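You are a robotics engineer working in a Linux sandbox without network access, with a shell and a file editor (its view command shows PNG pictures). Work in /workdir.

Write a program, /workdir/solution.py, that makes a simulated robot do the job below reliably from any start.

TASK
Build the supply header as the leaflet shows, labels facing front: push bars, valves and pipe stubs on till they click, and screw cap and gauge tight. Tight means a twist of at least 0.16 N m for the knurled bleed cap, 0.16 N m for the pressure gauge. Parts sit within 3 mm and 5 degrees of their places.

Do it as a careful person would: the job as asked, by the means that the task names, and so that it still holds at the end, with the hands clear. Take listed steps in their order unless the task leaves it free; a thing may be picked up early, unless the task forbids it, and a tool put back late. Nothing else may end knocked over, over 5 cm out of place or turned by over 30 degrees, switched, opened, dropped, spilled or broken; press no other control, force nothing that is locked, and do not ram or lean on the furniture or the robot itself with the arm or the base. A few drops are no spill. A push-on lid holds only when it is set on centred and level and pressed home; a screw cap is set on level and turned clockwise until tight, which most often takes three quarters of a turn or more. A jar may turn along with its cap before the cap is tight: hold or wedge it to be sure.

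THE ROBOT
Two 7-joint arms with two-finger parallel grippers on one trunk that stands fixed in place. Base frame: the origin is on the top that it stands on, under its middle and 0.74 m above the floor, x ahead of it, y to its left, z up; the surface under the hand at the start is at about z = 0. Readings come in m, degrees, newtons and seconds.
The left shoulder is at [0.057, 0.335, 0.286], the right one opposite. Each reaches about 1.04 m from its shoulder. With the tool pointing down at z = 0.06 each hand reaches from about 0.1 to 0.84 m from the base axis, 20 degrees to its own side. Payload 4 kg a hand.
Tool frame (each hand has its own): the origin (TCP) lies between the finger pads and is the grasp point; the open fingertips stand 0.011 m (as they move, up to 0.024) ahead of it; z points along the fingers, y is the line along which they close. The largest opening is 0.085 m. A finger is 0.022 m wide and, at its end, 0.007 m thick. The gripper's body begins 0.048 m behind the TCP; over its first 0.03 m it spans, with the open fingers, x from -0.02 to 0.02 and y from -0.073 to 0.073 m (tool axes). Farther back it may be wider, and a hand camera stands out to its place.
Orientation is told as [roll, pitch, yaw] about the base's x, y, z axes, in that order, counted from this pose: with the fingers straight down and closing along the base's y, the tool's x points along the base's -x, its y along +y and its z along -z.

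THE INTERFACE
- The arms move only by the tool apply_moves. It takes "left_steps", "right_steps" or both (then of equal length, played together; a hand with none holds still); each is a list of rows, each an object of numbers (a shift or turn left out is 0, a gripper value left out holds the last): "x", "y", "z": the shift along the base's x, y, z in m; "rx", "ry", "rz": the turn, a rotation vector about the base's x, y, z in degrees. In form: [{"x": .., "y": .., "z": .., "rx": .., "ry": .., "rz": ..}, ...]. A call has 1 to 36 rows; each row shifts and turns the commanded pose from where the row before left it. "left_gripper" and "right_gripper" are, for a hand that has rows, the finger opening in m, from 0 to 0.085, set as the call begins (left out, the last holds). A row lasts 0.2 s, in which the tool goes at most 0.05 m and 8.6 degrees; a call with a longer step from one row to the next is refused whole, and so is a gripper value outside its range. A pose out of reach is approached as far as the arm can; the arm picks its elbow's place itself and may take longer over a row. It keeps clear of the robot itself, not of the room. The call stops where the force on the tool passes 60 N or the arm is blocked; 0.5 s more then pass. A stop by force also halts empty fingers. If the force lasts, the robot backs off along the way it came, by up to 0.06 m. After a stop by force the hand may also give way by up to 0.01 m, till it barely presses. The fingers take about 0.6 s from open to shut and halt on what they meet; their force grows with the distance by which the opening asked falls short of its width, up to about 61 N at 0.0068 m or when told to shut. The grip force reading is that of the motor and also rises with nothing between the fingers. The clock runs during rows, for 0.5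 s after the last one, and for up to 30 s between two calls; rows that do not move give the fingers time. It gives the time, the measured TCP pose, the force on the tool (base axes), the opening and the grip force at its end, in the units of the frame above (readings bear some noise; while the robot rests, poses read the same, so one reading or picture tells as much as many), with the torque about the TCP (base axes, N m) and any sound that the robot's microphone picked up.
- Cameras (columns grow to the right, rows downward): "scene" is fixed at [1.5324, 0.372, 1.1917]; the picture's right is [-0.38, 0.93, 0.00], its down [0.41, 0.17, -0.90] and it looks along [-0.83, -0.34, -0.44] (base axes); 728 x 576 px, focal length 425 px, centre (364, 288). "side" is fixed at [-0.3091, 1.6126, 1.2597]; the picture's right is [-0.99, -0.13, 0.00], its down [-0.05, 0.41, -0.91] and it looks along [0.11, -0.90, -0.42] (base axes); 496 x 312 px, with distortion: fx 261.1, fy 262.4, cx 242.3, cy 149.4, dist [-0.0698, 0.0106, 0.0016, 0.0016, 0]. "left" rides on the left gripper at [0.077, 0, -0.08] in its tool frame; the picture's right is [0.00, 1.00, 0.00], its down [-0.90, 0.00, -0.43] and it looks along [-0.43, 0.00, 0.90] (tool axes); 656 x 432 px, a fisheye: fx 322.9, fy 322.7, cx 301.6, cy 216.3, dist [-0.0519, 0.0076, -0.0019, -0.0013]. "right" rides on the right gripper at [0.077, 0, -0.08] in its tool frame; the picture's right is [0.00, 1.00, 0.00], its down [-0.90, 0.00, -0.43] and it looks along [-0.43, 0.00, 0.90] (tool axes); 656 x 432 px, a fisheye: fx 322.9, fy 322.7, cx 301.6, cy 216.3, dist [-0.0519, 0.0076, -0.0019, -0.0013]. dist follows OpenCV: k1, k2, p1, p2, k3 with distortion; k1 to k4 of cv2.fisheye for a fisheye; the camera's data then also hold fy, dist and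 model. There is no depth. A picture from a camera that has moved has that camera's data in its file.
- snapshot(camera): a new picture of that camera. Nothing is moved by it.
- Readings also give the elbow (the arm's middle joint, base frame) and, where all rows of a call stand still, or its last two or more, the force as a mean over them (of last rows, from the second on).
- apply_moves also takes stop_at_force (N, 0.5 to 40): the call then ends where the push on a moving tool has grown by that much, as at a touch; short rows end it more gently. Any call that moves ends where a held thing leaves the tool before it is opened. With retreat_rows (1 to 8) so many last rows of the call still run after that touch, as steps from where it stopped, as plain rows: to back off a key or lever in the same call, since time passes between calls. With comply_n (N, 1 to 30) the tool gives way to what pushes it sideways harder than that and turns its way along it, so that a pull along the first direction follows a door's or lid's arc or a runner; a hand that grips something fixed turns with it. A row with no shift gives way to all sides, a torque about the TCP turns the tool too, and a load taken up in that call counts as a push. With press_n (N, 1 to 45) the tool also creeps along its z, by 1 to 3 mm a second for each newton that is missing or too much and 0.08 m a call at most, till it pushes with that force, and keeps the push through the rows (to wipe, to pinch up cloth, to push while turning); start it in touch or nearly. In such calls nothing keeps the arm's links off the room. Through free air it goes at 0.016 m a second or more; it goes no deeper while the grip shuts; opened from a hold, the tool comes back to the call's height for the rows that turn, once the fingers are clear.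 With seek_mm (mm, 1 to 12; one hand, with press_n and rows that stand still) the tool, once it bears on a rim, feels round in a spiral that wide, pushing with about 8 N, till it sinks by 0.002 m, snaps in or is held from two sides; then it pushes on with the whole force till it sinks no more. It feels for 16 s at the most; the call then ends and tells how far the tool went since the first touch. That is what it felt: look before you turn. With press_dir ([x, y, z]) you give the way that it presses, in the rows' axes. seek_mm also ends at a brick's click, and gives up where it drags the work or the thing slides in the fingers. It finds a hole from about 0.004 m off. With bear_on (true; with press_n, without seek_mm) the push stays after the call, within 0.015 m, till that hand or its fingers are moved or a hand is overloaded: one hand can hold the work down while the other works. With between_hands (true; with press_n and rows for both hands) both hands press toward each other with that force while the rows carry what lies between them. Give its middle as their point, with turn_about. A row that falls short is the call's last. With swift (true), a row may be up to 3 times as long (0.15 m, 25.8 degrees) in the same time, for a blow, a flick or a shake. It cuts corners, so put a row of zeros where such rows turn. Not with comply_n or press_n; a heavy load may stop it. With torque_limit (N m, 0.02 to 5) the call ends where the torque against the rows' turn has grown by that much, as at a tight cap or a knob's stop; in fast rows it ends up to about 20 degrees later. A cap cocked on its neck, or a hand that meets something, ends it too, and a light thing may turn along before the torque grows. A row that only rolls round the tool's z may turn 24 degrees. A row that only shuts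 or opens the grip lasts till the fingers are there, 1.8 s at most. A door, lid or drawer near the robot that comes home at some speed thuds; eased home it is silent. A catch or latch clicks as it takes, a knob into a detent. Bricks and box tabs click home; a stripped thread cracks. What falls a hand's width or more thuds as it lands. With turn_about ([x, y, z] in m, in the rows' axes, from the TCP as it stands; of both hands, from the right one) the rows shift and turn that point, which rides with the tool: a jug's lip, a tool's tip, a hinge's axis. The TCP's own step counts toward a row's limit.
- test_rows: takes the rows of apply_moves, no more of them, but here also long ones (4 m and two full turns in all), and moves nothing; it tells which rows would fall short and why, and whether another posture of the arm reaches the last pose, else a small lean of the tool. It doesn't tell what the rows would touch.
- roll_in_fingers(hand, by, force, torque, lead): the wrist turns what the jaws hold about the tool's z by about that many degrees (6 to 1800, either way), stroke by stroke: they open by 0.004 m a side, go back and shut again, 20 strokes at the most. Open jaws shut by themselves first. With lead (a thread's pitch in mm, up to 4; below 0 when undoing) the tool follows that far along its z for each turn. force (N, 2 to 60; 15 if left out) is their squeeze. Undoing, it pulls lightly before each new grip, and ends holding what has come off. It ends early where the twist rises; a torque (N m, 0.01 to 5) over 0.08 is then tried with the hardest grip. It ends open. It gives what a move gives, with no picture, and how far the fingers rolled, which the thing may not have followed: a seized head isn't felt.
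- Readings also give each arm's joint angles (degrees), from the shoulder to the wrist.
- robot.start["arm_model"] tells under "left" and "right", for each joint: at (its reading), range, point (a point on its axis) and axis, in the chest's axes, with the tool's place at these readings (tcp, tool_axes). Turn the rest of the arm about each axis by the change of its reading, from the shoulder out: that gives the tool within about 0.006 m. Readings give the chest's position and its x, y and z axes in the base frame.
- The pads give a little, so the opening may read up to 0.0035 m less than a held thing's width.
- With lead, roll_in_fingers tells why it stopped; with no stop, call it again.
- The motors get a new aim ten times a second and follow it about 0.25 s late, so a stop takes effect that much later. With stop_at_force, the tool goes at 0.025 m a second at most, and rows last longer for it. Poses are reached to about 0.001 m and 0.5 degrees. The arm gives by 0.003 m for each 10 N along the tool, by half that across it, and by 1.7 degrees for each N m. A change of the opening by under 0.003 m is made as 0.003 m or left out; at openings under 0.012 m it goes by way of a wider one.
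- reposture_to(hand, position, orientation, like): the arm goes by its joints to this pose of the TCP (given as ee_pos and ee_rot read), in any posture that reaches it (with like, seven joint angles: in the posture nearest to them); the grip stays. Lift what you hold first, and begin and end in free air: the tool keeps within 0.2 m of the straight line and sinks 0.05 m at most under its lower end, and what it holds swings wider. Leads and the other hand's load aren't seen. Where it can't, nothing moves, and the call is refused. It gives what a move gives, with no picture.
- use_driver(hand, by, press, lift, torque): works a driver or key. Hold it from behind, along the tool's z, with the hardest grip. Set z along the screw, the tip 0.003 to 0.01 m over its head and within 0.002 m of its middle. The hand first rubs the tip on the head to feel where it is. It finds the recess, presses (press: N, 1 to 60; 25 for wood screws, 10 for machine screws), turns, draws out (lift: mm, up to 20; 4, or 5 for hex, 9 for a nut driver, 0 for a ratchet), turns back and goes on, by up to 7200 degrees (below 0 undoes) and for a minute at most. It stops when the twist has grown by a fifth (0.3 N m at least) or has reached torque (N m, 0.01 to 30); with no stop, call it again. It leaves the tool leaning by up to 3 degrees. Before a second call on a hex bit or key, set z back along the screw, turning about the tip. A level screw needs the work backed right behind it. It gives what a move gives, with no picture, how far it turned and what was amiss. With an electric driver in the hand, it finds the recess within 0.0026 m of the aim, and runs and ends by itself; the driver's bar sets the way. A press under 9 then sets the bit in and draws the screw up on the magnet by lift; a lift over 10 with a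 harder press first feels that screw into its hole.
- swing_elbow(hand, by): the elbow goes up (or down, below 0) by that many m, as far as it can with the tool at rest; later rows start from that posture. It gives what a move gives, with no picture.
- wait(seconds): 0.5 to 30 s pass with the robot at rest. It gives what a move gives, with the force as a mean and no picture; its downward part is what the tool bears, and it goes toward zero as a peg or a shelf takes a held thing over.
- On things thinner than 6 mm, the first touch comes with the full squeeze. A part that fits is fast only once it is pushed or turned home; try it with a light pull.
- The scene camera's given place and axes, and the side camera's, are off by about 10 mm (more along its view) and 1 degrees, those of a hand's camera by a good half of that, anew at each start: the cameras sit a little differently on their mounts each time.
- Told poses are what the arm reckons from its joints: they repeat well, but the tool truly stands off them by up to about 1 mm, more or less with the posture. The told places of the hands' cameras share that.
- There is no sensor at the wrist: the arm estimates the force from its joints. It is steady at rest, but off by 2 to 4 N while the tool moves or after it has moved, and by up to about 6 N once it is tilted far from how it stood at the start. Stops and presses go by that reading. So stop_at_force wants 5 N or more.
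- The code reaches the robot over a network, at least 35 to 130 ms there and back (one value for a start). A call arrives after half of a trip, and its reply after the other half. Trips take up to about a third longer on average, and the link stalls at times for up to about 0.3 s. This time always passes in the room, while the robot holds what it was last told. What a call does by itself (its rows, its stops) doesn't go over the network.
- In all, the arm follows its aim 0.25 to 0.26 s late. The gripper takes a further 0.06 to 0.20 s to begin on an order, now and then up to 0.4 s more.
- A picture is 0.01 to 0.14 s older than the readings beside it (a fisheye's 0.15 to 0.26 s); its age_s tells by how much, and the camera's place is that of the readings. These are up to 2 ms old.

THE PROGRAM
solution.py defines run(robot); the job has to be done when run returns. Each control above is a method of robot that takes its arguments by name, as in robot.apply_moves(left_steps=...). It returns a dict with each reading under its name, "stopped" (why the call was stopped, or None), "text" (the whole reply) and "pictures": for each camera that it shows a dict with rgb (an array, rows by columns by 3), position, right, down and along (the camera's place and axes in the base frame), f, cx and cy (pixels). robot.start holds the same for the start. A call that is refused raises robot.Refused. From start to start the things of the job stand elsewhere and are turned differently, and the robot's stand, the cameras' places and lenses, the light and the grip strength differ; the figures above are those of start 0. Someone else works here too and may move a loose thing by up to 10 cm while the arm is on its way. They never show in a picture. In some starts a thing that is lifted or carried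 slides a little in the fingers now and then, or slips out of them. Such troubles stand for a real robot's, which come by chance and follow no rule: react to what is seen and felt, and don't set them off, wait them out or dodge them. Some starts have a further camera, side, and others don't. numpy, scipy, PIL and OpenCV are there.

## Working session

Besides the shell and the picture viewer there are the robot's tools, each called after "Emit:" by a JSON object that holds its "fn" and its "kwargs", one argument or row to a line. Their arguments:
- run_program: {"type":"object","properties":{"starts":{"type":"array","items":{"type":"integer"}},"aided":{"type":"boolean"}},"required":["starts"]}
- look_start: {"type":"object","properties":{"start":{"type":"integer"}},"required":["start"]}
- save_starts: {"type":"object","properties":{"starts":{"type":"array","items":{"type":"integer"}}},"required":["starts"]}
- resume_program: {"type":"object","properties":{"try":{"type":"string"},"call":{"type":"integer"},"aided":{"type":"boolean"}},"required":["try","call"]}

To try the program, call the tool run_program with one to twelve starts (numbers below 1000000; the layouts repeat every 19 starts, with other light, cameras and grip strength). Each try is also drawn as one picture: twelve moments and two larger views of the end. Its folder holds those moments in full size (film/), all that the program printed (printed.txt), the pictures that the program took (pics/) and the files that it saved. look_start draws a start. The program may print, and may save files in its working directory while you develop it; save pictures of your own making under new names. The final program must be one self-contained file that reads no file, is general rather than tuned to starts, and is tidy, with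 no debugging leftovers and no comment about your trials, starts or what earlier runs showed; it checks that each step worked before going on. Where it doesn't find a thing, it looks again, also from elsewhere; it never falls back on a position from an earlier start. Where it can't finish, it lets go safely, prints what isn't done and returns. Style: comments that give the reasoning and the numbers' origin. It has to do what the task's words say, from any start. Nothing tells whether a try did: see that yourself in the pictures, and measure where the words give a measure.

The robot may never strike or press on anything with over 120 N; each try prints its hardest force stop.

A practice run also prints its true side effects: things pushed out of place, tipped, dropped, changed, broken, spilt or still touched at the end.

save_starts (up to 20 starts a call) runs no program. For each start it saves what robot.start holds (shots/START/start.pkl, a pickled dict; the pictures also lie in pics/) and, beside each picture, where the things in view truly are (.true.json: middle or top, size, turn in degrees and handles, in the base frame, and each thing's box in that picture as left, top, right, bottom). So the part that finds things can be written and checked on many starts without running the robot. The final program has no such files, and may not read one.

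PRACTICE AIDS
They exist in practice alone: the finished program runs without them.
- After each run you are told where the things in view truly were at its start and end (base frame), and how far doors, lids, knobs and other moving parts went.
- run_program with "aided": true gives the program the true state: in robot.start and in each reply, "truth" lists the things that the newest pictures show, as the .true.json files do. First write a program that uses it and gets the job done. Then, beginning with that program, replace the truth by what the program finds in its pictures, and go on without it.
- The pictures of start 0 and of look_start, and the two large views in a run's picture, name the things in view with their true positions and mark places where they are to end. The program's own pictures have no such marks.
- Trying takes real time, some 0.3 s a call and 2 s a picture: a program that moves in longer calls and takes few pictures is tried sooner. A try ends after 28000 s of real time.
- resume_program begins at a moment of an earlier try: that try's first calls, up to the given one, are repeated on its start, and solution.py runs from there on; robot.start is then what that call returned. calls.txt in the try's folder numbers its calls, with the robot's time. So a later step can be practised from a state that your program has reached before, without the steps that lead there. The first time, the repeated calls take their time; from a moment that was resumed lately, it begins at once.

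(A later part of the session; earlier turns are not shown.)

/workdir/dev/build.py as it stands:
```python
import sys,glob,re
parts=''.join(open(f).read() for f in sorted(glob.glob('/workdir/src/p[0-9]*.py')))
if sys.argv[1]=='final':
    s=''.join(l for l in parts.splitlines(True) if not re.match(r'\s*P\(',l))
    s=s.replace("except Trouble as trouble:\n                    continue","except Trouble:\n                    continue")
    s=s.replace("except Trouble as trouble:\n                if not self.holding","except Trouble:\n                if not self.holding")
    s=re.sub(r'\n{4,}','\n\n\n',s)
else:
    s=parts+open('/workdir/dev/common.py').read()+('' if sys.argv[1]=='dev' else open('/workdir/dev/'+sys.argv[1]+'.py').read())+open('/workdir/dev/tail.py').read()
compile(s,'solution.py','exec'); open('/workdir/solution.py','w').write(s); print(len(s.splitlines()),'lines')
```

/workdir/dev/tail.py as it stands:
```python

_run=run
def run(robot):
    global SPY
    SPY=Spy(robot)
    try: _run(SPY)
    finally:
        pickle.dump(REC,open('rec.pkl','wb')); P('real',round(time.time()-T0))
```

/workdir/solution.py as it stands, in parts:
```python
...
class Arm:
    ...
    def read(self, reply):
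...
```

View /tmp/a.png

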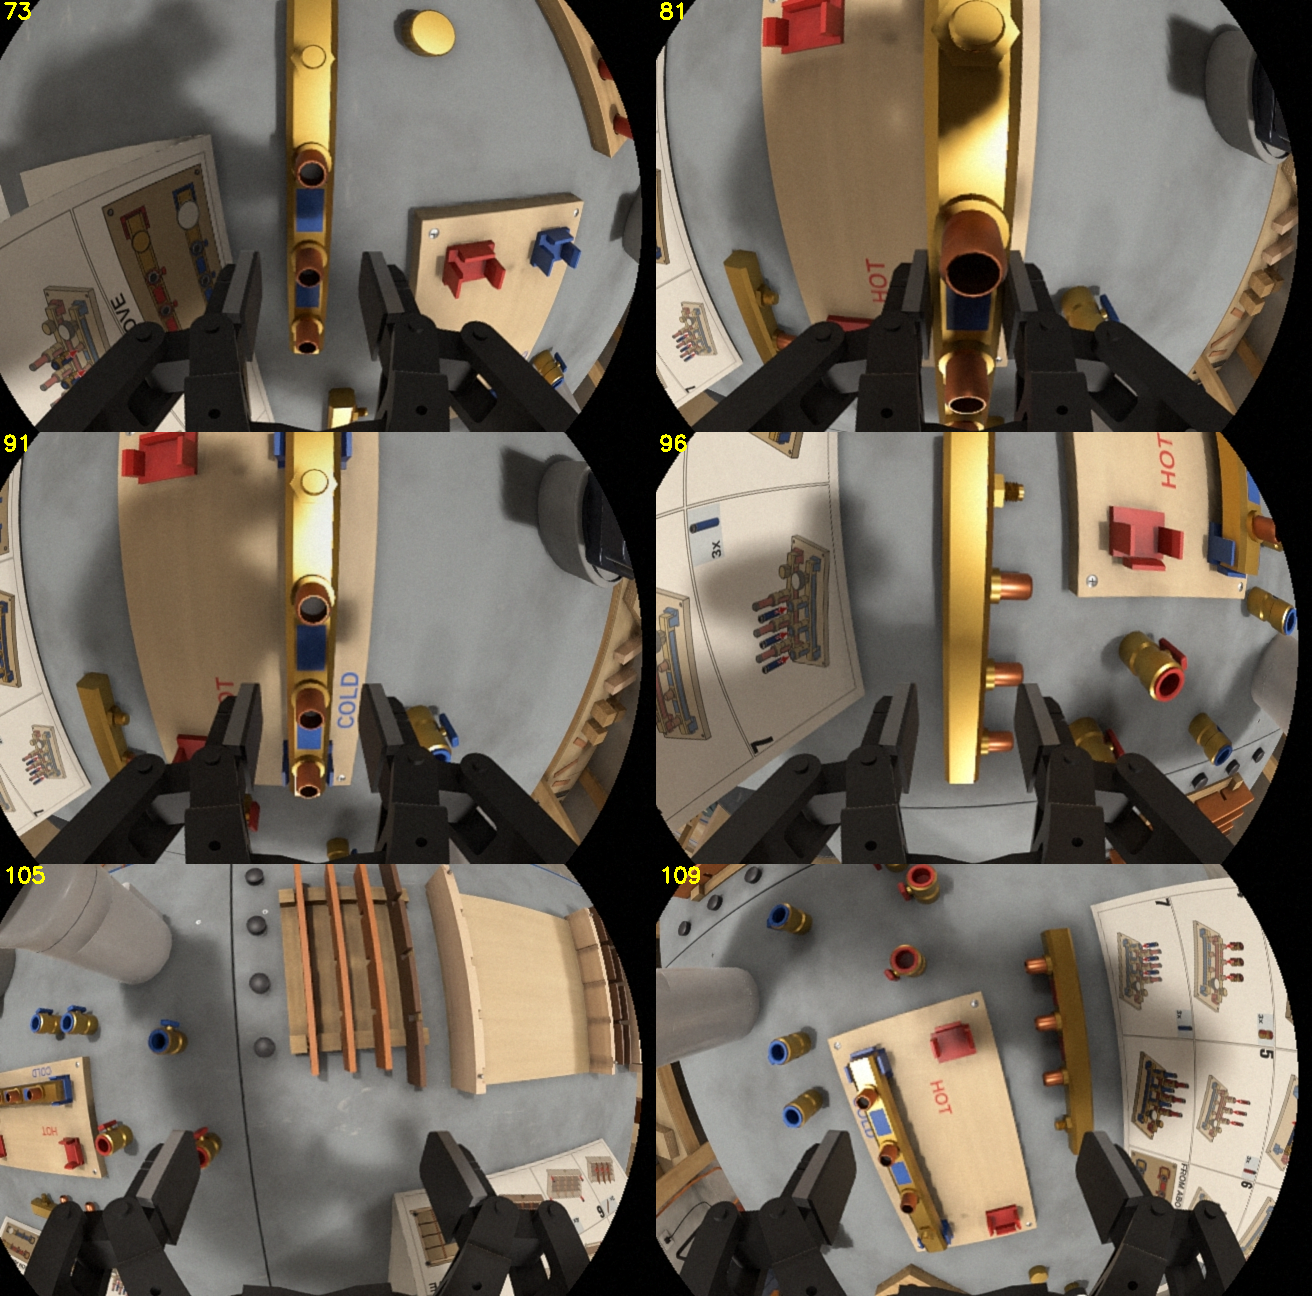

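View /tmp/b.png

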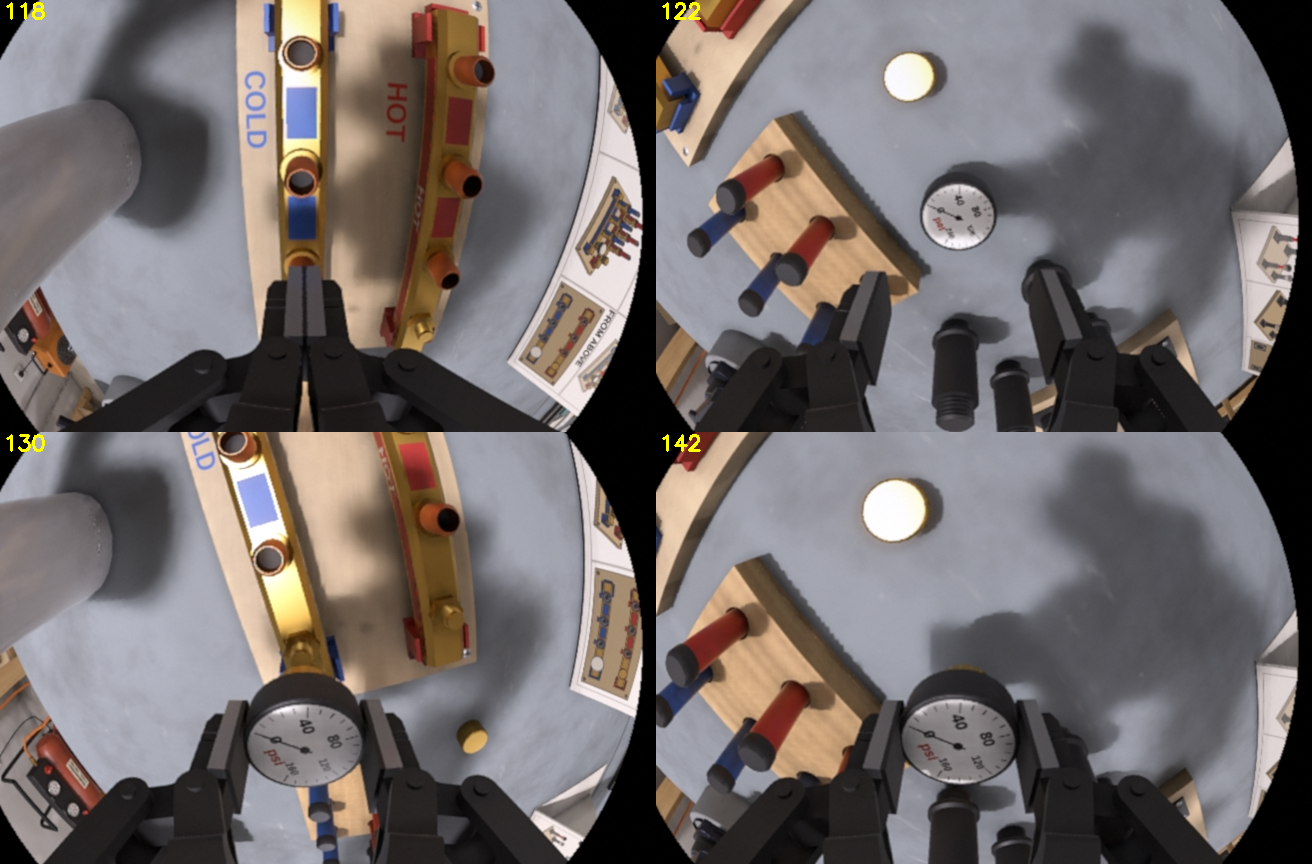

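View /tmp/c.png

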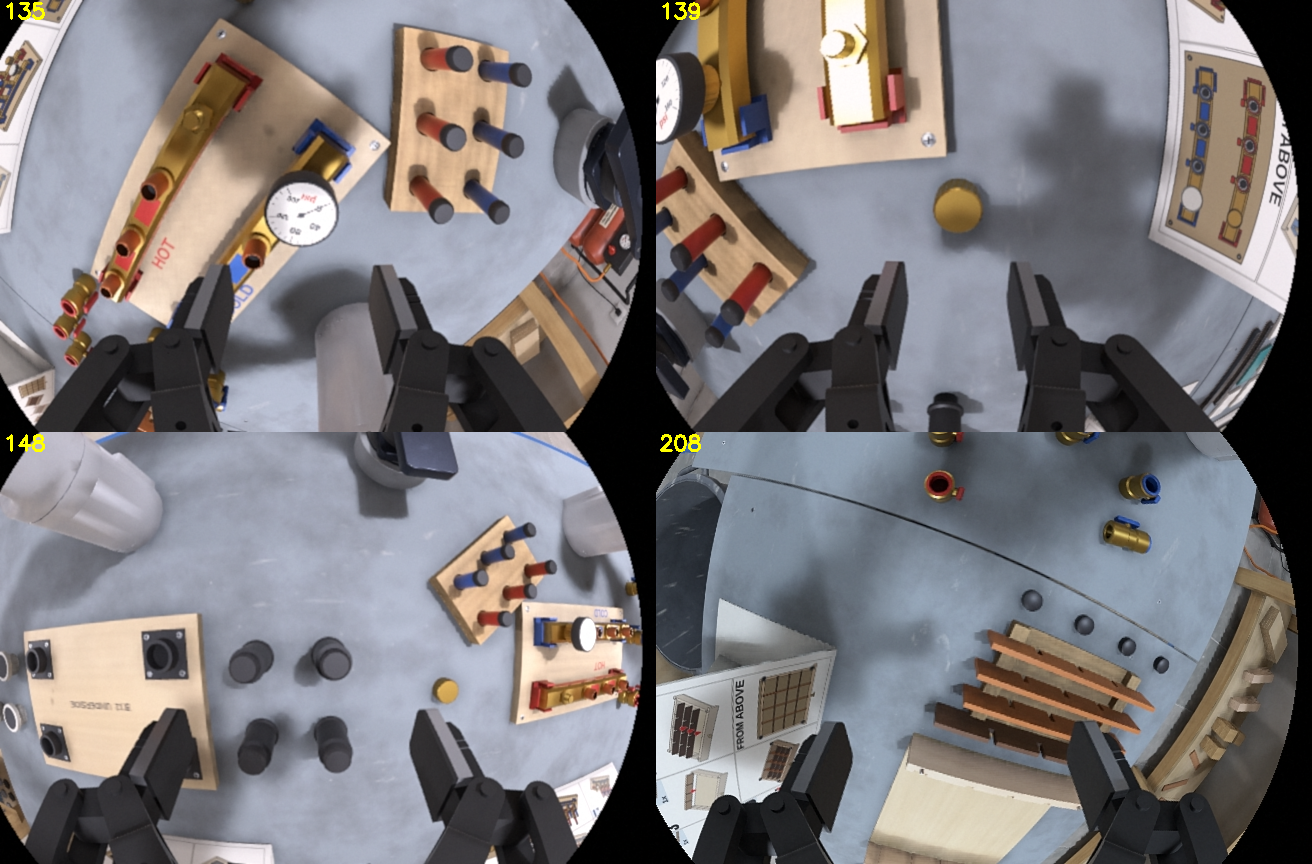

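```bash
cd /workdir; python3 dev/build.py final; python3 /tmp/unused.py solution.py; python3 -c "import ast;ast.parse(open('solution.py').read())"; diff dev/keep/solution_026.py solution.py; cp solution.py dev/keep/solution_027.py; rm -rf dev/keep/src_027; cp -r src dev/keep/src_027; md5sum solution.py; df -h /workdir | tail -1; ls runs | sed 's/.*start//' | sort -n | tail -3; ls shots | sort -n | tail -3
```

```text
2084 lines
long lines []
triple blanks []
io []
449,450c449,453
<         outlines = [cv2.convexHull(np.float32(thing.corners[:, :2] / MM)) for thing in (self, other)]
<         return cv2.intersectConvexConvex(*outlines)[0] > min(map(cv2.contourArea, outlines)) / 3
---
>         outlines = [cv2.convexHull(np.int32(np.round(thing.corners[:, :2] / MM))) for thing in (self, other)]
>         x, y, width, height = cv2.boundingRect(np.vstack(outlines))
>         mine, theirs = (cv2.fillConvexPoly(np.zeros((height, width), np.uint8), outline - np.int32([x, y]), 1)
>                         for outline in outlines)
>         return cv2.countNonZero(mine & theirs) > min(map(cv2.countNonZero, (mine, theirs))) / 3
2048c2051,2054
<         """Any trouble is met by a new look at everything; a step gets six attempts."""
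---
>         """Any trouble is met by a new look at everything; a step gets six attempts.
> 
>         That goes for a refused call too, and for a fit or a plan that breaks down on odd pictures.
>         """
2059c2065
<             except (Trouble, self.robot.Refused) as trouble:
---
>             except Exception as trouble:
2071c2077
<     except (Trouble, robot.Refused) as trouble:
---
>     except Exception as trouble:
2077c2083
<         except Trouble as trouble:
---
>         except (Trouble, robot.Refused) as trouble:
fecc53d72cc8011fc82652e34ed73c15  solution.py
/dev/vda        252G  4.6G   77G   6% /
264
265
266
263
264
266
```

Emit:
{"fn": "run_program", "kwargs": {
  "starts": [267,268,269,270,271,272,273,274,275,276,277,278]
}}

```text
start 267: the program ran to its end; ended at 872 s after 399 calls; force stops 0; side effects: none; picture: runs/028_start267/film.png
truly, at the start (base frame, m): hot header bar middle [0.394, 0.566, 0.025], turned -91.0 degrees; cold header bar middle [0.427, 0.226, 0.025], turned -95.0 degrees; knurled bleed cap middle [0.296, 0.188, 0.009], turned -113.0 degrees; pressure gauge middle [0.274, 0.118, 0.018], turned -94.0 degrees; red valve middle [0.174, 0.608, 0.027], turned -95.0 degrees; red valve middle [0.319, 0.665, 0.027], turned -111.0 degrees; red valve middle [0.323, 0.616, 0.027], turned -96.0 degrees; red pipe stub middle [0.195, 0.204, 0.041], turned -115.0 degrees; red pipe stub middle [0.173, 0.159, 0.041], turned -115.0 degrees; red pipe stub middle [0.152, 0.114, 0.041], turned -115.0 degrees; blue valve middle [0.14, 0.496, 0.027], turned -64.0 degrees; blue valve middle [0.228, 0.599, 0.027], turned -77.0 degrees; blue valve middle [0.117, 0.586, 0.027], turned -124.0 degrees; blue pipe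 stub middle [0.15, 0.226, 0.041], turned -115.0 degrees; blue pipe stub middle [0.128, 0.181, 0.041], turned -115.0 degrees; blue pipe stub middle [0.107, 0.136, 0.041], turned -115.0 degrees
truly, at the end (base frame, m): hot header bar middle [0.307, 0.4, 0.049], turned -90.0 degrees; cold header bar middle [0.223, 0.4, 0.049], turned -90.0 degrees; knurled bleed cap middle [0.307, 0.317, 0.064], turned -85.0 degrees; pressure gauge middle [0.223, 0.317, 0.073], turned -79.0 degrees; red valve middle [0.303, 0.371, 0.082], turned -89.0 degrees; red valve middle [0.302, 0.428, 0.082], turned -91.0 degrees; red valve middle [0.303, 0.485, 0.082], turned -91.0 degrees; red pipe stub middle [0.307, 0.485, 0.125], turned -21.0 degrees; red pipe stub middle [0.307, 0.428, 0.125], turned 10.0 degrees; red pipe stub middle [0.307, 0.371, 0.125], turned -26.0 degrees; blue valve middle [0.219, 0.485, 0.082], turned -90.0 degrees; blue valve middle [0.219, 0.371, 0.082], turned -90.0 degrees; blue valve middle [0.219, 0.428, 0.082], turned -90.0 degrees; blue pipe stub middle [0.223, 0.485, 0.125], turned 8.0 degrees; blue pipe stub middle [0.223, 0.428, 0.125], turned 34.0 degrees; blue pipe stub middle [0.223, 0.371, 0.125], turned -24.0 degrees

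start 268: the program ran to its end; ended at 943 s after 436 calls; force stops 0; side effects: none; picture: runs/028_start268/film.png
truly, at the start (base frame, m): hot header bar middle [0.419, 0.54, 0.013], turned 89.0 degrees; cold header bar middle [0.412, 0.26, 0.025], turned -97.0 degrees; knurled bleed cap middle [0.316, 0.12, 0.009], turned -94.0 degrees; pressure gauge middle [0.407, 0.092, 0.018], turned -142.0 degrees; red valve middle [0.353, 0.585, 0.027], turned -89.0 degrees; red valve middle [0.313, 0.637, 0.027], turned -75.0 degrees; red valve middle [0.391, 0.694, 0.027], turned -78.0 degrees; red pipe stub middle [0.222, 0.21, 0.041], turned -100.0 degrees; red pipe stub middle [0.213, 0.161, 0.041], turned -100.0 degrees; red pipe stub middle [0.205, 0.112, 0.041], turned -100.0 degrees; blue valve middle [0.116, 0.578, 0.027], turned -112.0 degrees; blue valve middle [0.241, 0.627, 0.027], turned -69.0 degrees; blue valve middle [0.122, 0.681, 0.027], turned -79.0 degrees; blue pipe stub middle [0.173, 0.219, 0.041], turned -100.0 degrees; blue pipe stub middle [0.164, 0.17, 0.041], turned -100.0 degrees; blue pipe stub middle [0.156, 0.12, 0.041], turned -100.0 degrees
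truly, at the end (base frame, m): hot header bar middle [0.307, 0.4, 0.049], turned -90.0 degrees; cold header bar middle [0.223, 0.4, 0.049], turned -90.0 degrees; knurled bleed cap middle [0.307, 0.317, 0.064], turned -62.0 degrees; pressure gauge middle [0.223, 0.317, 0.073], turned -112.0 degrees; red valve middle [0.303, 0.485, 0.082], turned -89.0 degrees; red valve middle [0.303, 0.428, 0.082], turned -91.0 degrees; red valve middle [0.303, 0.371, 0.082], turned -90.0 degrees; red pipe stub middle [0.307, 0.485, 0.125], turned -26.0 degrees; red pipe stub middle [0.308, 0.428, 0.125], turned 21.0 degrees; red pipe stub middle [0.307, 0.371, 0.125], turned -25.0 degrees; blue valve middle [0.219, 0.485, 0.082], turned -90.0 degrees; blue valve middle [0.219, 0.371, 0.082], turned -89.0 degrees; blue valve middle [0.219, 0.428, 0.082], turned -90.0 degrees; blue pipe stub middle [0.223, 0.485, 0.125], turned 16.0 degrees; blue pipe stub middle [0.223, 0.428, 0.125], turned 76.0 degrees; blue pipe stub middle [0.224, 0.371, 0.125], turned 6.0 degrees

start 269: the program ran to its end; ended at 922 s after 439 calls; force stops 0; side effects: none; picture: runs/028_start269/film.png
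truly, at the start (base frame, m): hot header bar middle [0.437, 0.448, 0.025], turned -100.0 degrees; cold header bar middle [0.442, 0.152, 0.025], turned -82.0 degrees; knurled bleed cap middle [0.338, 0.087, 0.009], turned -29.0 degrees; pressure gauge middle [0.327, -0.028, 0.018], turned -85.0 degrees; red valve middle [0.332, 0.506, 0.027], turned -63.0 degrees; red valve middle [0.321, 0.564, 0.027], turned -94.0 degrees; red valve middle [0.305, 0.614, 0.027], turned -94.0 degrees; red pipe stub middle [0.225, 0.059, 0.041], turned -116.0 degrees; red pipe stub middle [0.203, 0.014, 0.041], turned -116.0 degrees; red pipe stub middle [0.181, -0.031, 0.041], turned -116.0 degrees; blue valve middle [0.122, 0.479, 0.027], turned -84.0 degrees; blue valve middle [0.213, 0.532, 0.012], turned -167.0 degrees; blue valve middle [0.166, 0.61, 0.027], turned -102.0 degrees; blue pipe stub middle [0.18, 0.08, 0.041], turned -116.0 degrees; blue pipe stub middle [0.158, 0.035, 0.041], turned -116.0 degrees; blue pipe stub middle [0.136, -0.01, 0.041], turned -116.0 degrees
truly, at the end (base frame, m): hot header bar middle [0.307, 0.3, 0.049], turned -90.0 degrees; cold header bar middle [0.223, 0.3, 0.049], turned -90.0 degrees; knurled bleed cap middle [0.307, 0.217, 0.064], turned -27.0 degrees; pressure gauge middle [0.223, 0.217, 0.073], turned -83.0 degrees; red valve middle [0.303, 0.271, 0.082], turned -90.0 degrees; red valve middle [0.303, 0.328, 0.082], turned -90.0 degrees; red valve middle [0.303, 0.385, 0.082], turned -90.0 degrees; red pipe stub middle [0.307, 0.328, 0.125], turned -134.0 degrees; red pipe stub middle [0.307, 0.271, 0.125], turned -63.0 degrees; red pipe stub middle [0.308, 0.385, 0.125], turned -22.0 degrees; blue valve middle [0.219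, 0.328, 0.082], turned -89.0 degrees; blue valve middle [0.219, 0.385, 0.082], turned -90.0 degrees; blue valve middle [0.219, 0.271, 0.082], turned -91.0 degrees; blue pipe stub middle [0.223, 0.328, 0.125], turned -52.0 degrees; blue pipe stub middle [0.223, 0.271, 0.125], turned -11.0 degrees; blue pipe stub middle [0.224, 0.385, 0.125], turned -80.0 degrees

start 270: the program ran to its end; ended at 886 s after 404 calls; force stops 0; side effects: none; picture: runs/028_start270/film.png
truly, at the start (base frame, m): hot header bar middle [0.42, 0.465, 0.025], turned -103.0 degrees; cold header bar middle [0.429, 0.164, 0.025], turned -101.0 degrees; knurled bleed cap middle [0.288, 0.12, 0.009], turned -102.0 degrees; pressure gauge middle [0.319, -0.006, 0.018], turned -127.0 degrees; red valve middle [0.346, 0.477, 0.027], turned -104.0 degrees; red valve middle [0.295, 0.529, 0.027], turned -102.0 degrees; red valve middle [0.293, 0.601, 0.027], turned -82.0 degrees; red pipe stub middle [0.135, 0.18, 0.041], turned -80.0 degrees; red pipe stub middle [0.143, 0.131, 0.041], turned -80.0 degrees; red pipe stub middle [0.152, 0.081, 0.041], turned -80.0 degrees; blue valve middle [0.239, 0.49, 0.027], turned -95.0 degrees; blue valve middle [0.182, 0.535, 0.027], turned -96.0 degrees; blue valve middle [0.176, 0.616, 0.027], turned -94.0 degrees; blue pipe stub middle [0.086, 0.171, 0.041], turned -80.0 degrees; blue pipe stub middle [0.094, 0.122, 0.041], turned -80.0 degrees; blue pipe stub middle [0.103, 0.073, 0.041], turned -80.0 degrees
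truly, at the end (base frame, m): hot header bar middle [0.307, 0.3, 0.049], turned -90.0 degrees; cold header bar middle [0.223, 0.3, 0.049], turned -90.0 degrees; knurled bleed cap middle [0.307, 0.217, 0.064], turned -117.0 degrees; pressure gauge middle [0.223, 0.217, 0.073], turned -114.0 degrees; red valve middle [0.302, 0.385, 0.082], turned -89.0 degrees; red valve middle [0.303, 0.328, 0.082], turned -90.0 degrees; red valve middle [0.303, 0.271, 0.082], turned -90.0 degrees; red pipe stub middle [0.307, 0.385, 0.125], turned 53.0 degrees; red pipe stub middle [0.307, 0.328, 0.125], turned 54.0 degrees; red pipe stub middle [0.307, 0.271, 0.125], turned -28.0 degrees; blue valve middle [0.219, 0.271, 0.082], turned -90.0 degrees; blue valve middle [0.219, 0.385, 0.082], turned -91.0 degrees; blue valve middle [0.219, 0.328, 0.082], turned -89.0 degrees; blue pipe stub middle [0.224, 0.385, 0.125], turned 7.0 degrees; blue pipe stub middle [0.223, 0.328, 0.125], turned -8.0 degrees; blue pipe stub middle [0.223, 0.271, 0.125], turned -54.0 degrees

start 271: the program ran to its end; ended at 1006 s after 489 calls; force stops 0; side effects: none; picture: runs/028_start271/film.png
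truly, at the start (base frame, m): hot header bar middle [0.395, 0.535, 0.025], turned -78.0 degrees; cold header bar middle [0.413, 0.216, 0.025], turned -89.0 degrees; knurled bleed cap middle [0.331, 0.191, 0.009], turned -96.0 degrees; pressure gauge middle [0.337, 0.117, 0.018], turned -113.0 degrees; red valve middle [0.319, 0.611, 0.027], turned -92.0 degrees; red valve middle [0.304, 0.669, 0.027], turned -84.0 degrees; red valve middle [0.371, 0.697, 0.027], turned -114.0 degrees; red pipe stub middle [0.243, 0.206, 0.041], turned -84.0 degrees; red pipe stub middle [0.248, 0.156, 0.041], turned -84.0 degrees; red pipe stub middle [0.253, 0.106, 0.041], turned -84.0 degrees; blue valve middle [0.126, 0.51, 0.027], turned -99.0 degrees; blue valve middle [0.214, 0.604, 0.027], turned -71.0 degrees; blue valve middle [0.143, 0.663, 0.027], turned -77.0 degrees; blue pipe stub middle [0.193, 0.201, 0.041], turned -84.0 degrees; blue pipe stub middle [0.199, 0.151, 0.041], turned -84.0 degrees; blue pipe stub middle [0.204, 0.101, 0.041], turned -84.0 degrees
truly, at the end (base frame, m): hot header bar middle [0.307, 0.4, 0.049], turned -90.0 degrees; cold header bar middle [0.223, 0.4, 0.049], turned -90.0 degrees; knurled bleed cap middle [0.307, 0.317, 0.064], turned -62.0 degrees; pressure gauge middle [0.223, 0.317, 0.073], turned -82.0 degrees; red valve middle [0.303, 0.371, 0.082], turned -90.0 degrees; red valve middle [0.303, 0.428, 0.082], turned -90.0 degrees; red valve middle [0.303, 0.485, 0.082], turned -90.0 degrees; red pipe stub middle [0.307, 0.485, 0.125], turned -25.0 degrees; red pipe stub middle [0.307, 0.429, 0.125], turned 24.0 degrees; red pipe stub middle [0.307, 0.371, 0.125], turned -23.0 degrees; blue valve middle [0.219, 0.485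, 0.082], turned -90.0 degrees; blue valve middle [0.219, 0.371, 0.082], turned -89.0 degrees; blue valve middle [0.219, 0.428, 0.082], turned -90.0 degrees; blue pipe stub middle [0.223, 0.485, 0.125], turned 32.0 degrees; blue pipe stub middle [0.223, 0.428, 0.125], turned 60.0 degrees; blue pipe stub middle [0.223, 0.371, 0.125], turned 4.0 degrees
Looking again: left arm: stopped in row 9 (left hand): the held thing left the tool; the commanded pose is now the measured one.

start 272: the program ran to its end; ended at 999 s after 454 calls; force stops 0; side effects: none; picture: runs/028_start272/film.png
truly, at the start (base frame, m): hot header bar middle [0.416, 0.269, 0.013], turned -76.0 degrees; cold header bar middle [0.449, -0.065, 0.025], turned -91.0 degrees; knurled bleed cap middle [0.26, -0.1, 0.009], turned -116.0 degrees; pressure gauge middle [0.245, -0.194, 0.018], turned -118.0 degrees; red valve middle [0.316, 0.308, 0.027], turned -90.0 degrees; red valve middle [0.32, 0.352, 0.027], turned -92.0 degrees; red valve middle [0.285, 0.413, 0.027], turned -101.0 degrees; red pipe stub middle [0.165, -0.095, 0.041], turned -109.0 degrees; red pipe stub middle [0.148, -0.143, 0.041], turned -109.0 degrees; red pipe stub middle [0.132, -0.19, 0.041], turned -109.0 degrees; blue valve middle [0.213, 0.299, 0.027], turned -98.0 degrees; blue valve middle [0.177, 0.382, 0.027], turned -89.0 degrees; blue valve middle [0.23, 0.415, 0.027], turned -90.0 degrees; blue pipe stub middle [0.118, -0.079, 0.041], turned -109.0 degrees; blue pipe stub middle [0.101, -0.126, 0.041], turned -109.0 degrees; blue pipe stub middle [0.085, -0.173, 0.041], turned -109.0 degrees
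truly, at the end (base frame, m): hot header bar middle [0.307, 0.1, 0.049], turned -90.0 degrees; cold header bar middle [0.223, 0.1, 0.049], turned -90.0 degrees; knurled bleed cap middle [0.307, 0.017, 0.064], turned -101.0 degrees; pressure gauge middle [0.223, 0.017, 0.073], turned -42.0 degrees; red valve middle [0.303, 0.128, 0.082], turned -90.0 degrees; red valve middle [0.303, 0.185, 0.082], turned -90.0 degrees; red valve middle [0.303, 0.071, 0.082], turned -90.0 degrees; red pipe stub middle [0.307, 0.128, 0.125], turned -128.0 degrees; red pipe stub middle [0.308, 0.071, 0.125], turned -77.0 degrees; red pipe stub middle [0.307, 0.186, 0.125], turned 134.0 degrees; blue valve middle [0.219, 0.128, 0.082], turned -90.0 degrees; blue valve middle [0.219, 0.185, 0.082], turned -89.0 degrees; blue valve middle [0.219, 0.071, 0.082], turned -91.0 degrees; blue pipe stub middle [0.223, 0.071, 0.125], turned -73.0 degrees; blue pipe stub middle [0.223, 0.128, 0.125], turned -68.0 degrees; blue pipe stub middle [0.223, 0.185, 0.125], turned 169.0 degrees

start 273: the program ran to its end; ended at 1009 s after 464 calls; force stops 0; side effects: none; picture: runs/028_start273/film.png
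truly, at the start (base frame, m): hot header bar middle [0.408, 0.437, 0.025], turned -84.0 degrees; cold header bar middle [0.44, 0.134, 0.025], turned -101.0 degrees; knurled bleed cap middle [0.302, 0.123, 0.009], turned -90.0 degrees; pressure gauge middle [0.352, 0.016, 0.018], turned 130.0 degrees; red valve middle [0.325, 0.501, 0.027], turned -103.0 degrees; red valve middle [0.304, 0.554, 0.027], turned -96.0 degrees; red valve middle [0.39, 0.589, 0.027], turned -95.0 degrees; red pipe stub middle [0.243, 0.102, 0.041], turned -89.0 degrees; red pipe stub middle [0.244, 0.052, 0.041], turned -89.0 degrees; red pipe stub middle [0.245, 0.002, 0.041], turned -89.0 degrees; blue valve middle [0.127, 0.467, 0.012], turned 19.0 degrees; blue valve middle [0.244, 0.534, 0.027], turned -98.0 degrees; blue valve middle [0.13, 0.589, 0.012], turned -168.0 degrees; blue pipe stub middle [0.193, 0.101, 0.041], turned -89.0 degrees; blue pipe stub middle [0.194, 0.051, 0.041], turned -89.0 degrees; blue pipe stub middle [0.195, 0.001, 0.041], turned -89.0 degrees
truly, at the end (base frame, m): hot header bar middle [0.307, 0.3, 0.049], turned -90.0 degrees; cold header bar middle [0.223, 0.3, 0.049], turned -90.0 degrees; knurled bleed cap middle [0.307, 0.217, 0.064], turned -85.0 degrees; pressure gauge middle [0.223, 0.217, 0.073], turned 148.0 degrees; red valve middle [0.303, 0.328, 0.082], turned -91.0 degrees; red valve middle [0.303, 0.385, 0.082], turned -89.0 degrees; red valve middle [0.303, 0.271, 0.082], turned -90.0 degrees; red pipe stub middle [0.307, 0.385, 0.125], turned -12.0 degrees; red pipe stub middle [0.307, 0.328, 0.125], turned -90.0 degrees; blue valve middle [0.219, 0.385, 0.082], turned -89.0 degrees; blue valve middle [0.219, 0.271, 0.082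], turned -90.0 degrees; blue valve middle [0.219, 0.328, 0.082], turned -90.0 degrees; blue pipe stub middle [0.223, 0.385, 0.125], turned -13.0 degrees; blue pipe stub middle [0.223, 0.328, 0.125], turned -11.0 degrees; blue pipe stub middle [0.223, 0.271, 0.125], turned -16.0 degrees; long divider middle [0.115, 0.836, 0.028], turned 0.0 degrees

start 274: the program ran to its end; ended at 1018 s after 461 calls; force stops 0; side effects: none; picture: runs/028_start274/film.png
truly, at the start (base frame, m): hot header bar middle [0.435, 0.235, 0.025], turned -79.0 degrees; cold header bar middle [0.444, -0.048, 0.025], turned -85.0 degrees; knurled bleed cap middle [0.371, -0.146, 0.009], turned -88.0 degrees; pressure gauge middle [0.295, -0.226, 0.018], turned -61.0 degrees; red valve middle [0.316, 0.308, 0.027], turned -99.0 degrees; red valve middle [0.335, 0.36, 0.027], turned -97.0 degrees; red valve middle [0.359, 0.423, 0.012], turned -71.0 degrees; red pipe stub middle [0.163, -0.108, 0.041], turned -89.0 degrees; red pipe stub middle [0.164, -0.158, 0.041], turned -89.0 degrees; red pipe stub middle [0.165, -0.208, 0.041], turned -89.0 degrees; blue valve middle [0.13, 0.261, 0.027], turned -87.0 degrees; blue valve middle [0.246, 0.354, 0.027], turned -105.0 degrees; blue valve middle [0.249, 0.408, 0.027], turned -92.0 degrees; blue pipe stub middle [0.113, -0.108, 0.041], turned -89.0 degrees; blue pipe stub middle [0.114, -0.158, 0.041], turned -89.0 degrees; blue pipe stub middle [0.115, -0.208, 0.041], turned -89.0 degrees
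truly, at the end (base frame, m): hot header bar middle [0.307, 0.1, 0.049], turned -90.0 degrees; cold header bar middle [0.223, 0.1, 0.049], turned -90.0 degrees; knurled bleed cap middle [0.307, 0.017, 0.064], turned -70.0 degrees; pressure gauge middle [0.223, 0.017, 0.073], turned -122.0 degrees; red valve middle [0.303, 0.128, 0.082], turned -90.0 degrees; red valve middle [0.303, 0.071, 0.082], turned -89.0 degrees; red valve middle [0.303, 0.185, 0.082], turned -89.0 degrees; red pipe stub middle [0.307, 0.128, 0.125], turned -135.0 degrees; red pipe stub middle [0.307, 0.07, 0.125], turned -57.0 degrees; red pipe stub middle [0.308, 0.186, 0.125], turned 139.0 degrees; blue valve middle [0.219, 0.185, 0.082], turned -90.0 degrees; blue valve middle [0.219, 0.128, 0.082], turned -91.0 degrees; blue valve middle [0.218, 0.071, 0.082], turned -92.0 degrees; blue pipe stub middle [0.223, 0.07, 0.125], turned -69.0 degrees; blue pipe stub middle [0.224, 0.128, 0.125], turned -65.0 degrees; blue pipe stub middle [0.223, 0.185, 0.125], turned 142.0 degrees

start 275: the program ran to its end; ended at 943 s after 443 calls; force stops 0; side effects: none; picture: runs/028_start275/film.png
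truly, at the start (base frame, m): hot header bar middle [0.404, 0.52, 0.025], turned -66.0 degrees; cold header bar middle [0.417, 0.2, 0.025], turned -90.0 degrees; knurled bleed cap middle [0.338, 0.198, 0.009], turned -102.0 degrees; pressure gauge middle [0.361, 0.103, 0.018], turned -89.0 degrees; red valve middle [0.301, 0.584, 0.027], turned -96.0 degrees; red valve middle [0.393, 0.665, 0.027], turned -88.0 degrees; red valve middle [0.297, 0.702, 0.027], turned -69.0 degrees; red pipe stub middle [0.253, 0.186, 0.041], turned -94.0 degrees; red pipe stub middle [0.25, 0.136, 0.041], turned -94.0 degrees; red pipe stub middle [0.246, 0.086, 0.041], turned -94.0 degrees; blue valve middle [0.128, 0.502, 0.012], turned 32.0 degrees; blue valve middle [0.19, 0.63, 0.027], turned -88.0 degrees; blue valve middle [0.116, 0.627, 0.027], turned -123.0 degrees; blue pipe stub middle [0.203, 0.19, 0.041], turned -94.0 degrees; blue pipe stub middle [0.2, 0.14, 0.041], turned -94.0 degrees; blue pipe stub middle [0.196, 0.09, 0.041], turned -94.0 degrees
truly, at the end (base frame, m): hot header bar middle [0.307, 0.4, 0.049], turned -90.0 degrees; cold header bar middle [0.223, 0.4, 0.049], turned -90.0 degrees; knurled bleed cap middle [0.307, 0.317, 0.064], turned -56.0 degrees; pressure gauge middle [0.223, 0.317, 0.073], turned -45.0 degrees; red valve middle [0.303, 0.485, 0.082], turned -90.0 degrees; red valve middle [0.303, 0.371, 0.082], turned -91.0 degrees; red valve middle [0.303, 0.428, 0.082], turned -92.0 degrees; red pipe stub middle [0.307, 0.486, 0.125], turned -20.0 degrees; red pipe stub middle [0.307, 0.428, 0.125], turned 11.0 degrees; red pipe stub middle [0.307, 0.371, 0.125], turned -21.0 degrees; blue valve middle [0.219, 0.485, 0.082], turned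 -89.0 degrees; blue valve middle [0.219, 0.371, 0.082], turned -89.0 degrees; blue valve middle [0.219, 0.428, 0.082], turned -91.0 degrees; blue pipe stub middle [0.223, 0.485, 0.125], turned 12.0 degrees; blue pipe stub middle [0.223, 0.428, 0.125], turned 69.0 degrees; blue pipe stub middle [0.223, 0.371, 0.125], turned 12.0 degrees

start 276: the program ran to its end; ended at 1079 s after 510 calls; force stops 0; side effects: none; picture: runs/028_start276/film.png
truly, at the start (base frame, m): hot header bar middle [0.459, 0.236, 0.025], turned -90.0 degrees; cold header bar middle [0.425, -0.046, 0.013], turned 100.0 degrees; knurled bleed cap middle [0.35, -0.12, 0.009], turned -90.0 degrees; pressure gauge middle [0.42, -0.241, 0.018], turned -78.0 degrees; red valve middle [0.318, 0.302, 0.027], turned -114.0 degrees; red valve middle [0.398, 0.345, 0.027], turned -91.0 degrees; red valve middle [0.341, 0.383, 0.027], turned -111.0 degrees; red pipe stub middle [0.263, -0.108, 0.041], turned -74.0 degrees; red pipe stub middle [0.278, -0.156, 0.041], turned -74.0 degrees; red pipe stub middle [0.292, -0.204, 0.041], turned -74.0 degrees; blue valve middle [0.125, 0.241, 0.027], turned -89.0 degrees; blue valve middle [0.161, 0.307, 0.027], turned -96.0 degrees; blue valve middle [0.203, 0.394, 0.027], turned -58.0 degrees; blue pipe stub middle [0.215, -0.122, 0.041], turned -74.0 degrees; blue pipe stub middle [0.23, -0.17, 0.041], turned -74.0 degrees; blue pipe stub middle [0.244, -0.218, 0.041], turned -74.0 degrees
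truly, at the end (base frame, m): hot header bar middle [0.307, 0.1, 0.049], turned -90.0 degrees; cold header bar middle [0.223, 0.1, 0.049], turned -90.0 degrees; knurled bleed cap middle [0.307, 0.017, 0.065], turned -58.0 degrees; pressure gauge middle [0.223, 0.017, 0.073], turned -2.0 degrees; red valve middle [0.303, 0.184, 0.083], turned -90.0 degrees; red valve middle [0.303, 0.128, 0.082], turned -92.0 degrees; red valve middle [0.302, 0.071, 0.082], turned -91.0 degrees; red pipe stub middle [0.308, 0.183, 0.125], turned -152.0 degrees; red pipe stub middle [0.307, 0.071, 0.125], turned -59.0 degrees; red pipe stub middle [0.307, 0.128, 0.125], turned -123.0 degrees; blue valve middle [0.219, 0.185, 0.082], turned -90.0 degrees; blue valve middle [0.218, 0.128, 0.082], turned -90.0 degrees; blue valve middle [0.218, 0.071, 0.082], turned -90.0 degrees; blue pipe stub middle [0.223, 0.184, 0.125], turned -67.0 degrees; blue pipe stub middle [0.223, 0.127, 0.125], turned -56.0 degrees; blue pipe stub middle [0.223, 0.071, 0.125], turned -71.0 degrees
Looking again: the bleed cap is not in the fingers as it should be.

start 277: the program ran to its end; ended at 1253 s after 620 calls; force stops 1, the hardest at 60 N; side effects: none; picture: runs/028_start277/film.png
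truly, at the start (base frame, m): hot header bar middle [0.4, 0.266, 0.013], turned -95.0 degrees; cold header bar middle [0.414, -0.062, 0.025], turned -97.0 degrees; knurled bleed cap middle [0.334, -0.159, 0.009], turned 177.0 degrees; pressure gauge middle [0.386, -0.236, 0.018], turned -93.0 degrees; red valve middle [0.285, 0.287, 0.027], turned -70.0 degrees; red valve middle [0.318, 0.36, 0.027], turned -86.0 degrees; red valve middle [0.298, 0.407, 0.027], turned -81.0 degrees; red pipe stub middle [0.153, -0.114, 0.041], turned -58.0 degrees; red pipe stub middle [0.179, -0.157, 0.041], turned -58.0 degrees; red pipe stub middle [0.206, -0.199, 0.041], turned -58.0 degrees; blue valve middle [0.129, 0.184, 0.027], turned -69.0 degrees; blue valve middle [0.14, 0.25, 0.027], turned -77.0 degrees; blue valve middle [0.179, 0.381, 0.027], turned -101.0 degrees; blue pipe stub middle [0.11, -0.141, 0.041], turned -58.0 degrees; blue pipe stub middle [0.137, -0.183, 0.041], turned -58.0 degrees; blue pipe stub middle [0.163, -0.226, 0.041], turned -58.0 degrees
truly, at the end (base frame, m): hot header bar middle [0.307, 0.1, 0.049], turned -90.0 degrees; cold header bar middle [0.223, 0.1, 0.049], turned -90.0 degrees; knurled bleed cap middle [0.307, 0.017, 0.064], turned -168.0 degrees; pressure gauge middle [0.223, 0.017, 0.073], turned 116.0 degrees; red valve middle [0.303, 0.071, 0.082], turned -91.0 degrees; red valve middle [0.303, 0.128, 0.082], turned -91.0 degrees; red valve middle [0.303, 0.185, 0.082], turned -90.0 degrees; red pipe stub middle [0.307, 0.184, 0.125], turned 18.0 degrees; red pipe stub middle [0.307, 0.128, 0.125], turned -54.0 degrees; red pipe stub middle [0.307, 0.071, 0.125], turned -34.0 degrees; blue valve middle [0.219, 0.128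, 0.082], turned -90.0 degrees; blue valve middle [0.219, 0.185, 0.082], turned -90.0 degrees; blue valve middle [0.219, 0.071, 0.082], turned -90.0 degrees; blue pipe stub middle [0.223, 0.071, 0.125], turned -46.0 degrees; blue pipe stub middle [0.223, 0.128, 0.125], turned -59.0 degrees; blue pipe stub middle [0.223, 0.185, 0.125], turned -104.0 degrees
Looking again: left arm: stopped in row 3 (left hand): the force on the tool passed its limit at 60 N (the readings are from after the stop); the commanded pose is now the measured one.
Looking again: left arm: stopped in row 20 (left hand): the arm was blocked (hand on something outside); the commanded pose is now the measured one.
Looking again: the gauge is not in the fingers as it should be.

start 278: the program ran to its end; ended at 975 s after 455 calls; force stops 1, the hardest at 60 N; side effects: none; picture: runs/028_start278/film.png
truly, at the start (base frame, m): hot header bar middle [0.417, 0.409, 0.025], turned -108.0 degrees; cold header bar middle [0.428, 0.111, 0.025], turned -87.0 degrees; knurled bleed cap middle [0.296, 0.048, 0.009], turned -120.0 degrees; pressure gauge middle [0.328, -0.028, 0.018], turned -122.0 degrees; red valve middle [0.313, 0.473, 0.012], turned -151.0 degrees; red valve middle [0.29, 0.545, 0.027], turned -80.0 degrees; red valve middle [0.314, 0.604, 0.027], turned -114.0 degrees; red pipe stub middle [0.189, 0.084, 0.041], turned -94.0 degrees; red pipe stub middle [0.186, 0.034, 0.041], turned -94.0 degrees; red pipe stub middle [0.182, -0.015, 0.041], turned -94.0 degrees; blue valve middle [0.111, 0.464, 0.012], turned 6.0 degrees; blue valve middle [0.133, 0.558, 0.027], turned -82.0 degrees; blue valve middle [0.225, 0.536, 0.027], turned -118.0 degrees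; blue pipe stub middle [0.139, 0.088, 0.041], turned -94.0 degrees; blue pipe stub middle [0.136, 0.038, 0.041], turned -94.0 degrees; blue pipe stub middle [0.132, -0.012, 0.041], turned -94.0 degrees
truly, at the end (base frame, m): hot header bar middle [0.307, 0.3, 0.049], turned -90.0 degrees; cold header bar middle [0.223, 0.3, 0.049], turned -90.0 degrees; knurled bleed cap middle [0.307, 0.217, 0.064], turned -121.0 degrees; pressure gauge middle [0.223, 0.217, 0.073], turned -120.0 degrees; red valve middle [0.302, 0.385, 0.082], turned -90.0 degrees; red valve middle [0.303, 0.271, 0.082], turned -90.0 degrees; red valve middle [0.302, 0.328, 0.082], turned -90.0 degrees; red pipe stub middle [0.307, 0.385, 0.125], turned -15.0 degrees; red pipe stub middle [0.307, 0.271, 0.125], turned -45.0 degrees; red pipe stub middle [0.307, 0.328, 0.125], turned -138.0 degrees; blue valve middle [0.219, 0.385, 0.082], turned -90.0 degrees; blue valve middle [0.219, 0.328, 0.082], turned -90.0 degrees; blue valve middle [0.218, 0.271, 0.082], turned -91.0 degrees; blue pipe stub middle [0.223, 0.272, 0.125], turned -8.0 degrees; blue pipe stub middle [0.223, 0.385, 0.125], turned -66.0 degrees; blue pipe stub middle [0.223, 0.328, 0.125], turned -14.0 degrees
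```

```bash
cd /workdir; md5sum solution.py dev/keep/solution_027.py; for s in 271 273 276 277 278; do echo "== $s"; cat runs/028_start$s/printed.txt; ls runs/028_start$s | tr '\n' ' '; echo; ls runs/028_start$s/pics/ | grep png | sed 's/.png//;s/_right/R/;s/_left/L/' | tr '\n' ' '; echo; done
```

```text
fecc53d72cc8011fc82652e34ed73c15  solution.py
fecc53d72cc8011fc82652e34ed73c15  dev/keep/solution_027.py
== 271
Looking again: left arm: stopped in row 9 (left hand): the held thing left the tool; the commanded pose is now the measured one.
calls.txt film film.png pics printed.txt solution.py 
000L 000R 000_scene 000_side 007R 012R 017R 021R 026R 030R 037L 042L 047L 051L 056L 060L 066L 074L 084L 089L 097L 106L 113R 121R 134R 141L 148L 161L 165L 178L 182L 186L 191L 195L 199L 203L 210R 214R 218R 222R 226R 230R 234R 241L 248L 259L 263L 270L 282L 289L 296L 304L 312L 322L 326L 334L 344L 348L 356L 367L 371L 379L 389L 393L 401L 412L 416L 423L 434L 438L 445L 457L 462L 469L 479L 485L 492L 502L 506L 514L 524L 528L 
== 273
calls.txt film film.png pics printed.txt solution.py 
000L 000R 000_scene 000_side 007R 012R 017R 021R 026R 030R 037L 042L 047L 051L 056L 061L 067L 075L 086L 095R 103R 113R 118R 126R 138R 142R 150R 162R 171L 178L 189L 193L 200L 212L 216L 224L 234L 239L 246L 257L 261L 268L 279L 285L 292L 303L 307L 314L 325L 330L 337L 346L 353L 364L 371L 381L 388L 395L 404L 411L 421L 429L 439L 443L 450L 461L 465L 472L 482L 486L 494L 504L 
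== 276
Looking again: the bleed cap is not in the fingers as it should be.
calls.txt film film.png pics printed.txt solution.py 
000L 000R 000_scene 000_side 009R 013R 018R 022R 028R 032R 040L 045L 050L 054L 062L 067L 072L 081L 090L 095L 106L 110L 118L 127L 136R 144R 156R 160R 169R 173R 177R 182R 186R 190R 194R 201L 205L 209L 214L 218L 224L 228L 235R 242R 255R 263L 271L 281L 285L 293L 303L 307L 315L 325L 329L 337L 347L 351L 359L 369L 373L 377L 385L 397L 401L 409L 419L 423L 431L 441L 445L 456L 461L 468L 478L 482L 486L 490L 498L 508L 512L 519L 530L 534L 541L 551L 
== 277
Looking again: left arm: stopped in row 3 (left hand): the force on the tool passed its limit at 60 N (the readings are from after the stop); the commanded pose is now the measured one.
Looking again: left arm: stopped in row 20 (left hand): the arm was blocked (hand on something outside); the commanded pose is now the measured one.
Looking again: the gauge is not in the fingers as it should be.
calls.txt film film.png pics printed.txt solution.py 
000L 000R 000_scene 000_side 009R 013R 018R 022R 027R 031R 039L 044L 048L 053L 058L 065L 070L 078L 088L 093L 101L 110L 123L 127L 132L 136L 140L 145L 149L 156R 160R 165R 169R 173R 177R 182R 189L 199L 204L 208L 212L 216L 221L 230R 234R 238R 242R 247R 251R 258L 266L 274L 282R 290R 294R 298R 303R 307R 311R 315R 321L 326L 330L 334L 338L 342L 346L 351L 358L 369L 374L 381L 392L 396L 404L 415L 419L 423L 430L 441L 445L 452L 462L 467L 474L 484L 488L 495L 506L 510L 517L 527L 532L 539L 549L 556R 564R 574R 580L 587L 598L 602L 609L 619L 626R 634R 644R 648R 655R 665R 
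== 278
calls.txt film film.png pics printed.txt solution.py 
000L 000R 000_scene 007R 012R 017R 021R 026R 030R 037L 042L 047L 051L 056L 061L 066L 075L 084L 093R 101R 110R 115R 123R 135R 139R 147R 161R 167L 175L 186L 190L 194L 201L 213L 220L 228L 236L 243L 254L 258L 262L 270L 280L 284L 292L 302L 306L 314L 324L 328L 336L 346L 351L 358L 368L 374L 381L 390L 397L 407L 415L 425L 429L 436L 450L 454L 461L 472L 476L 483L 493L 
```

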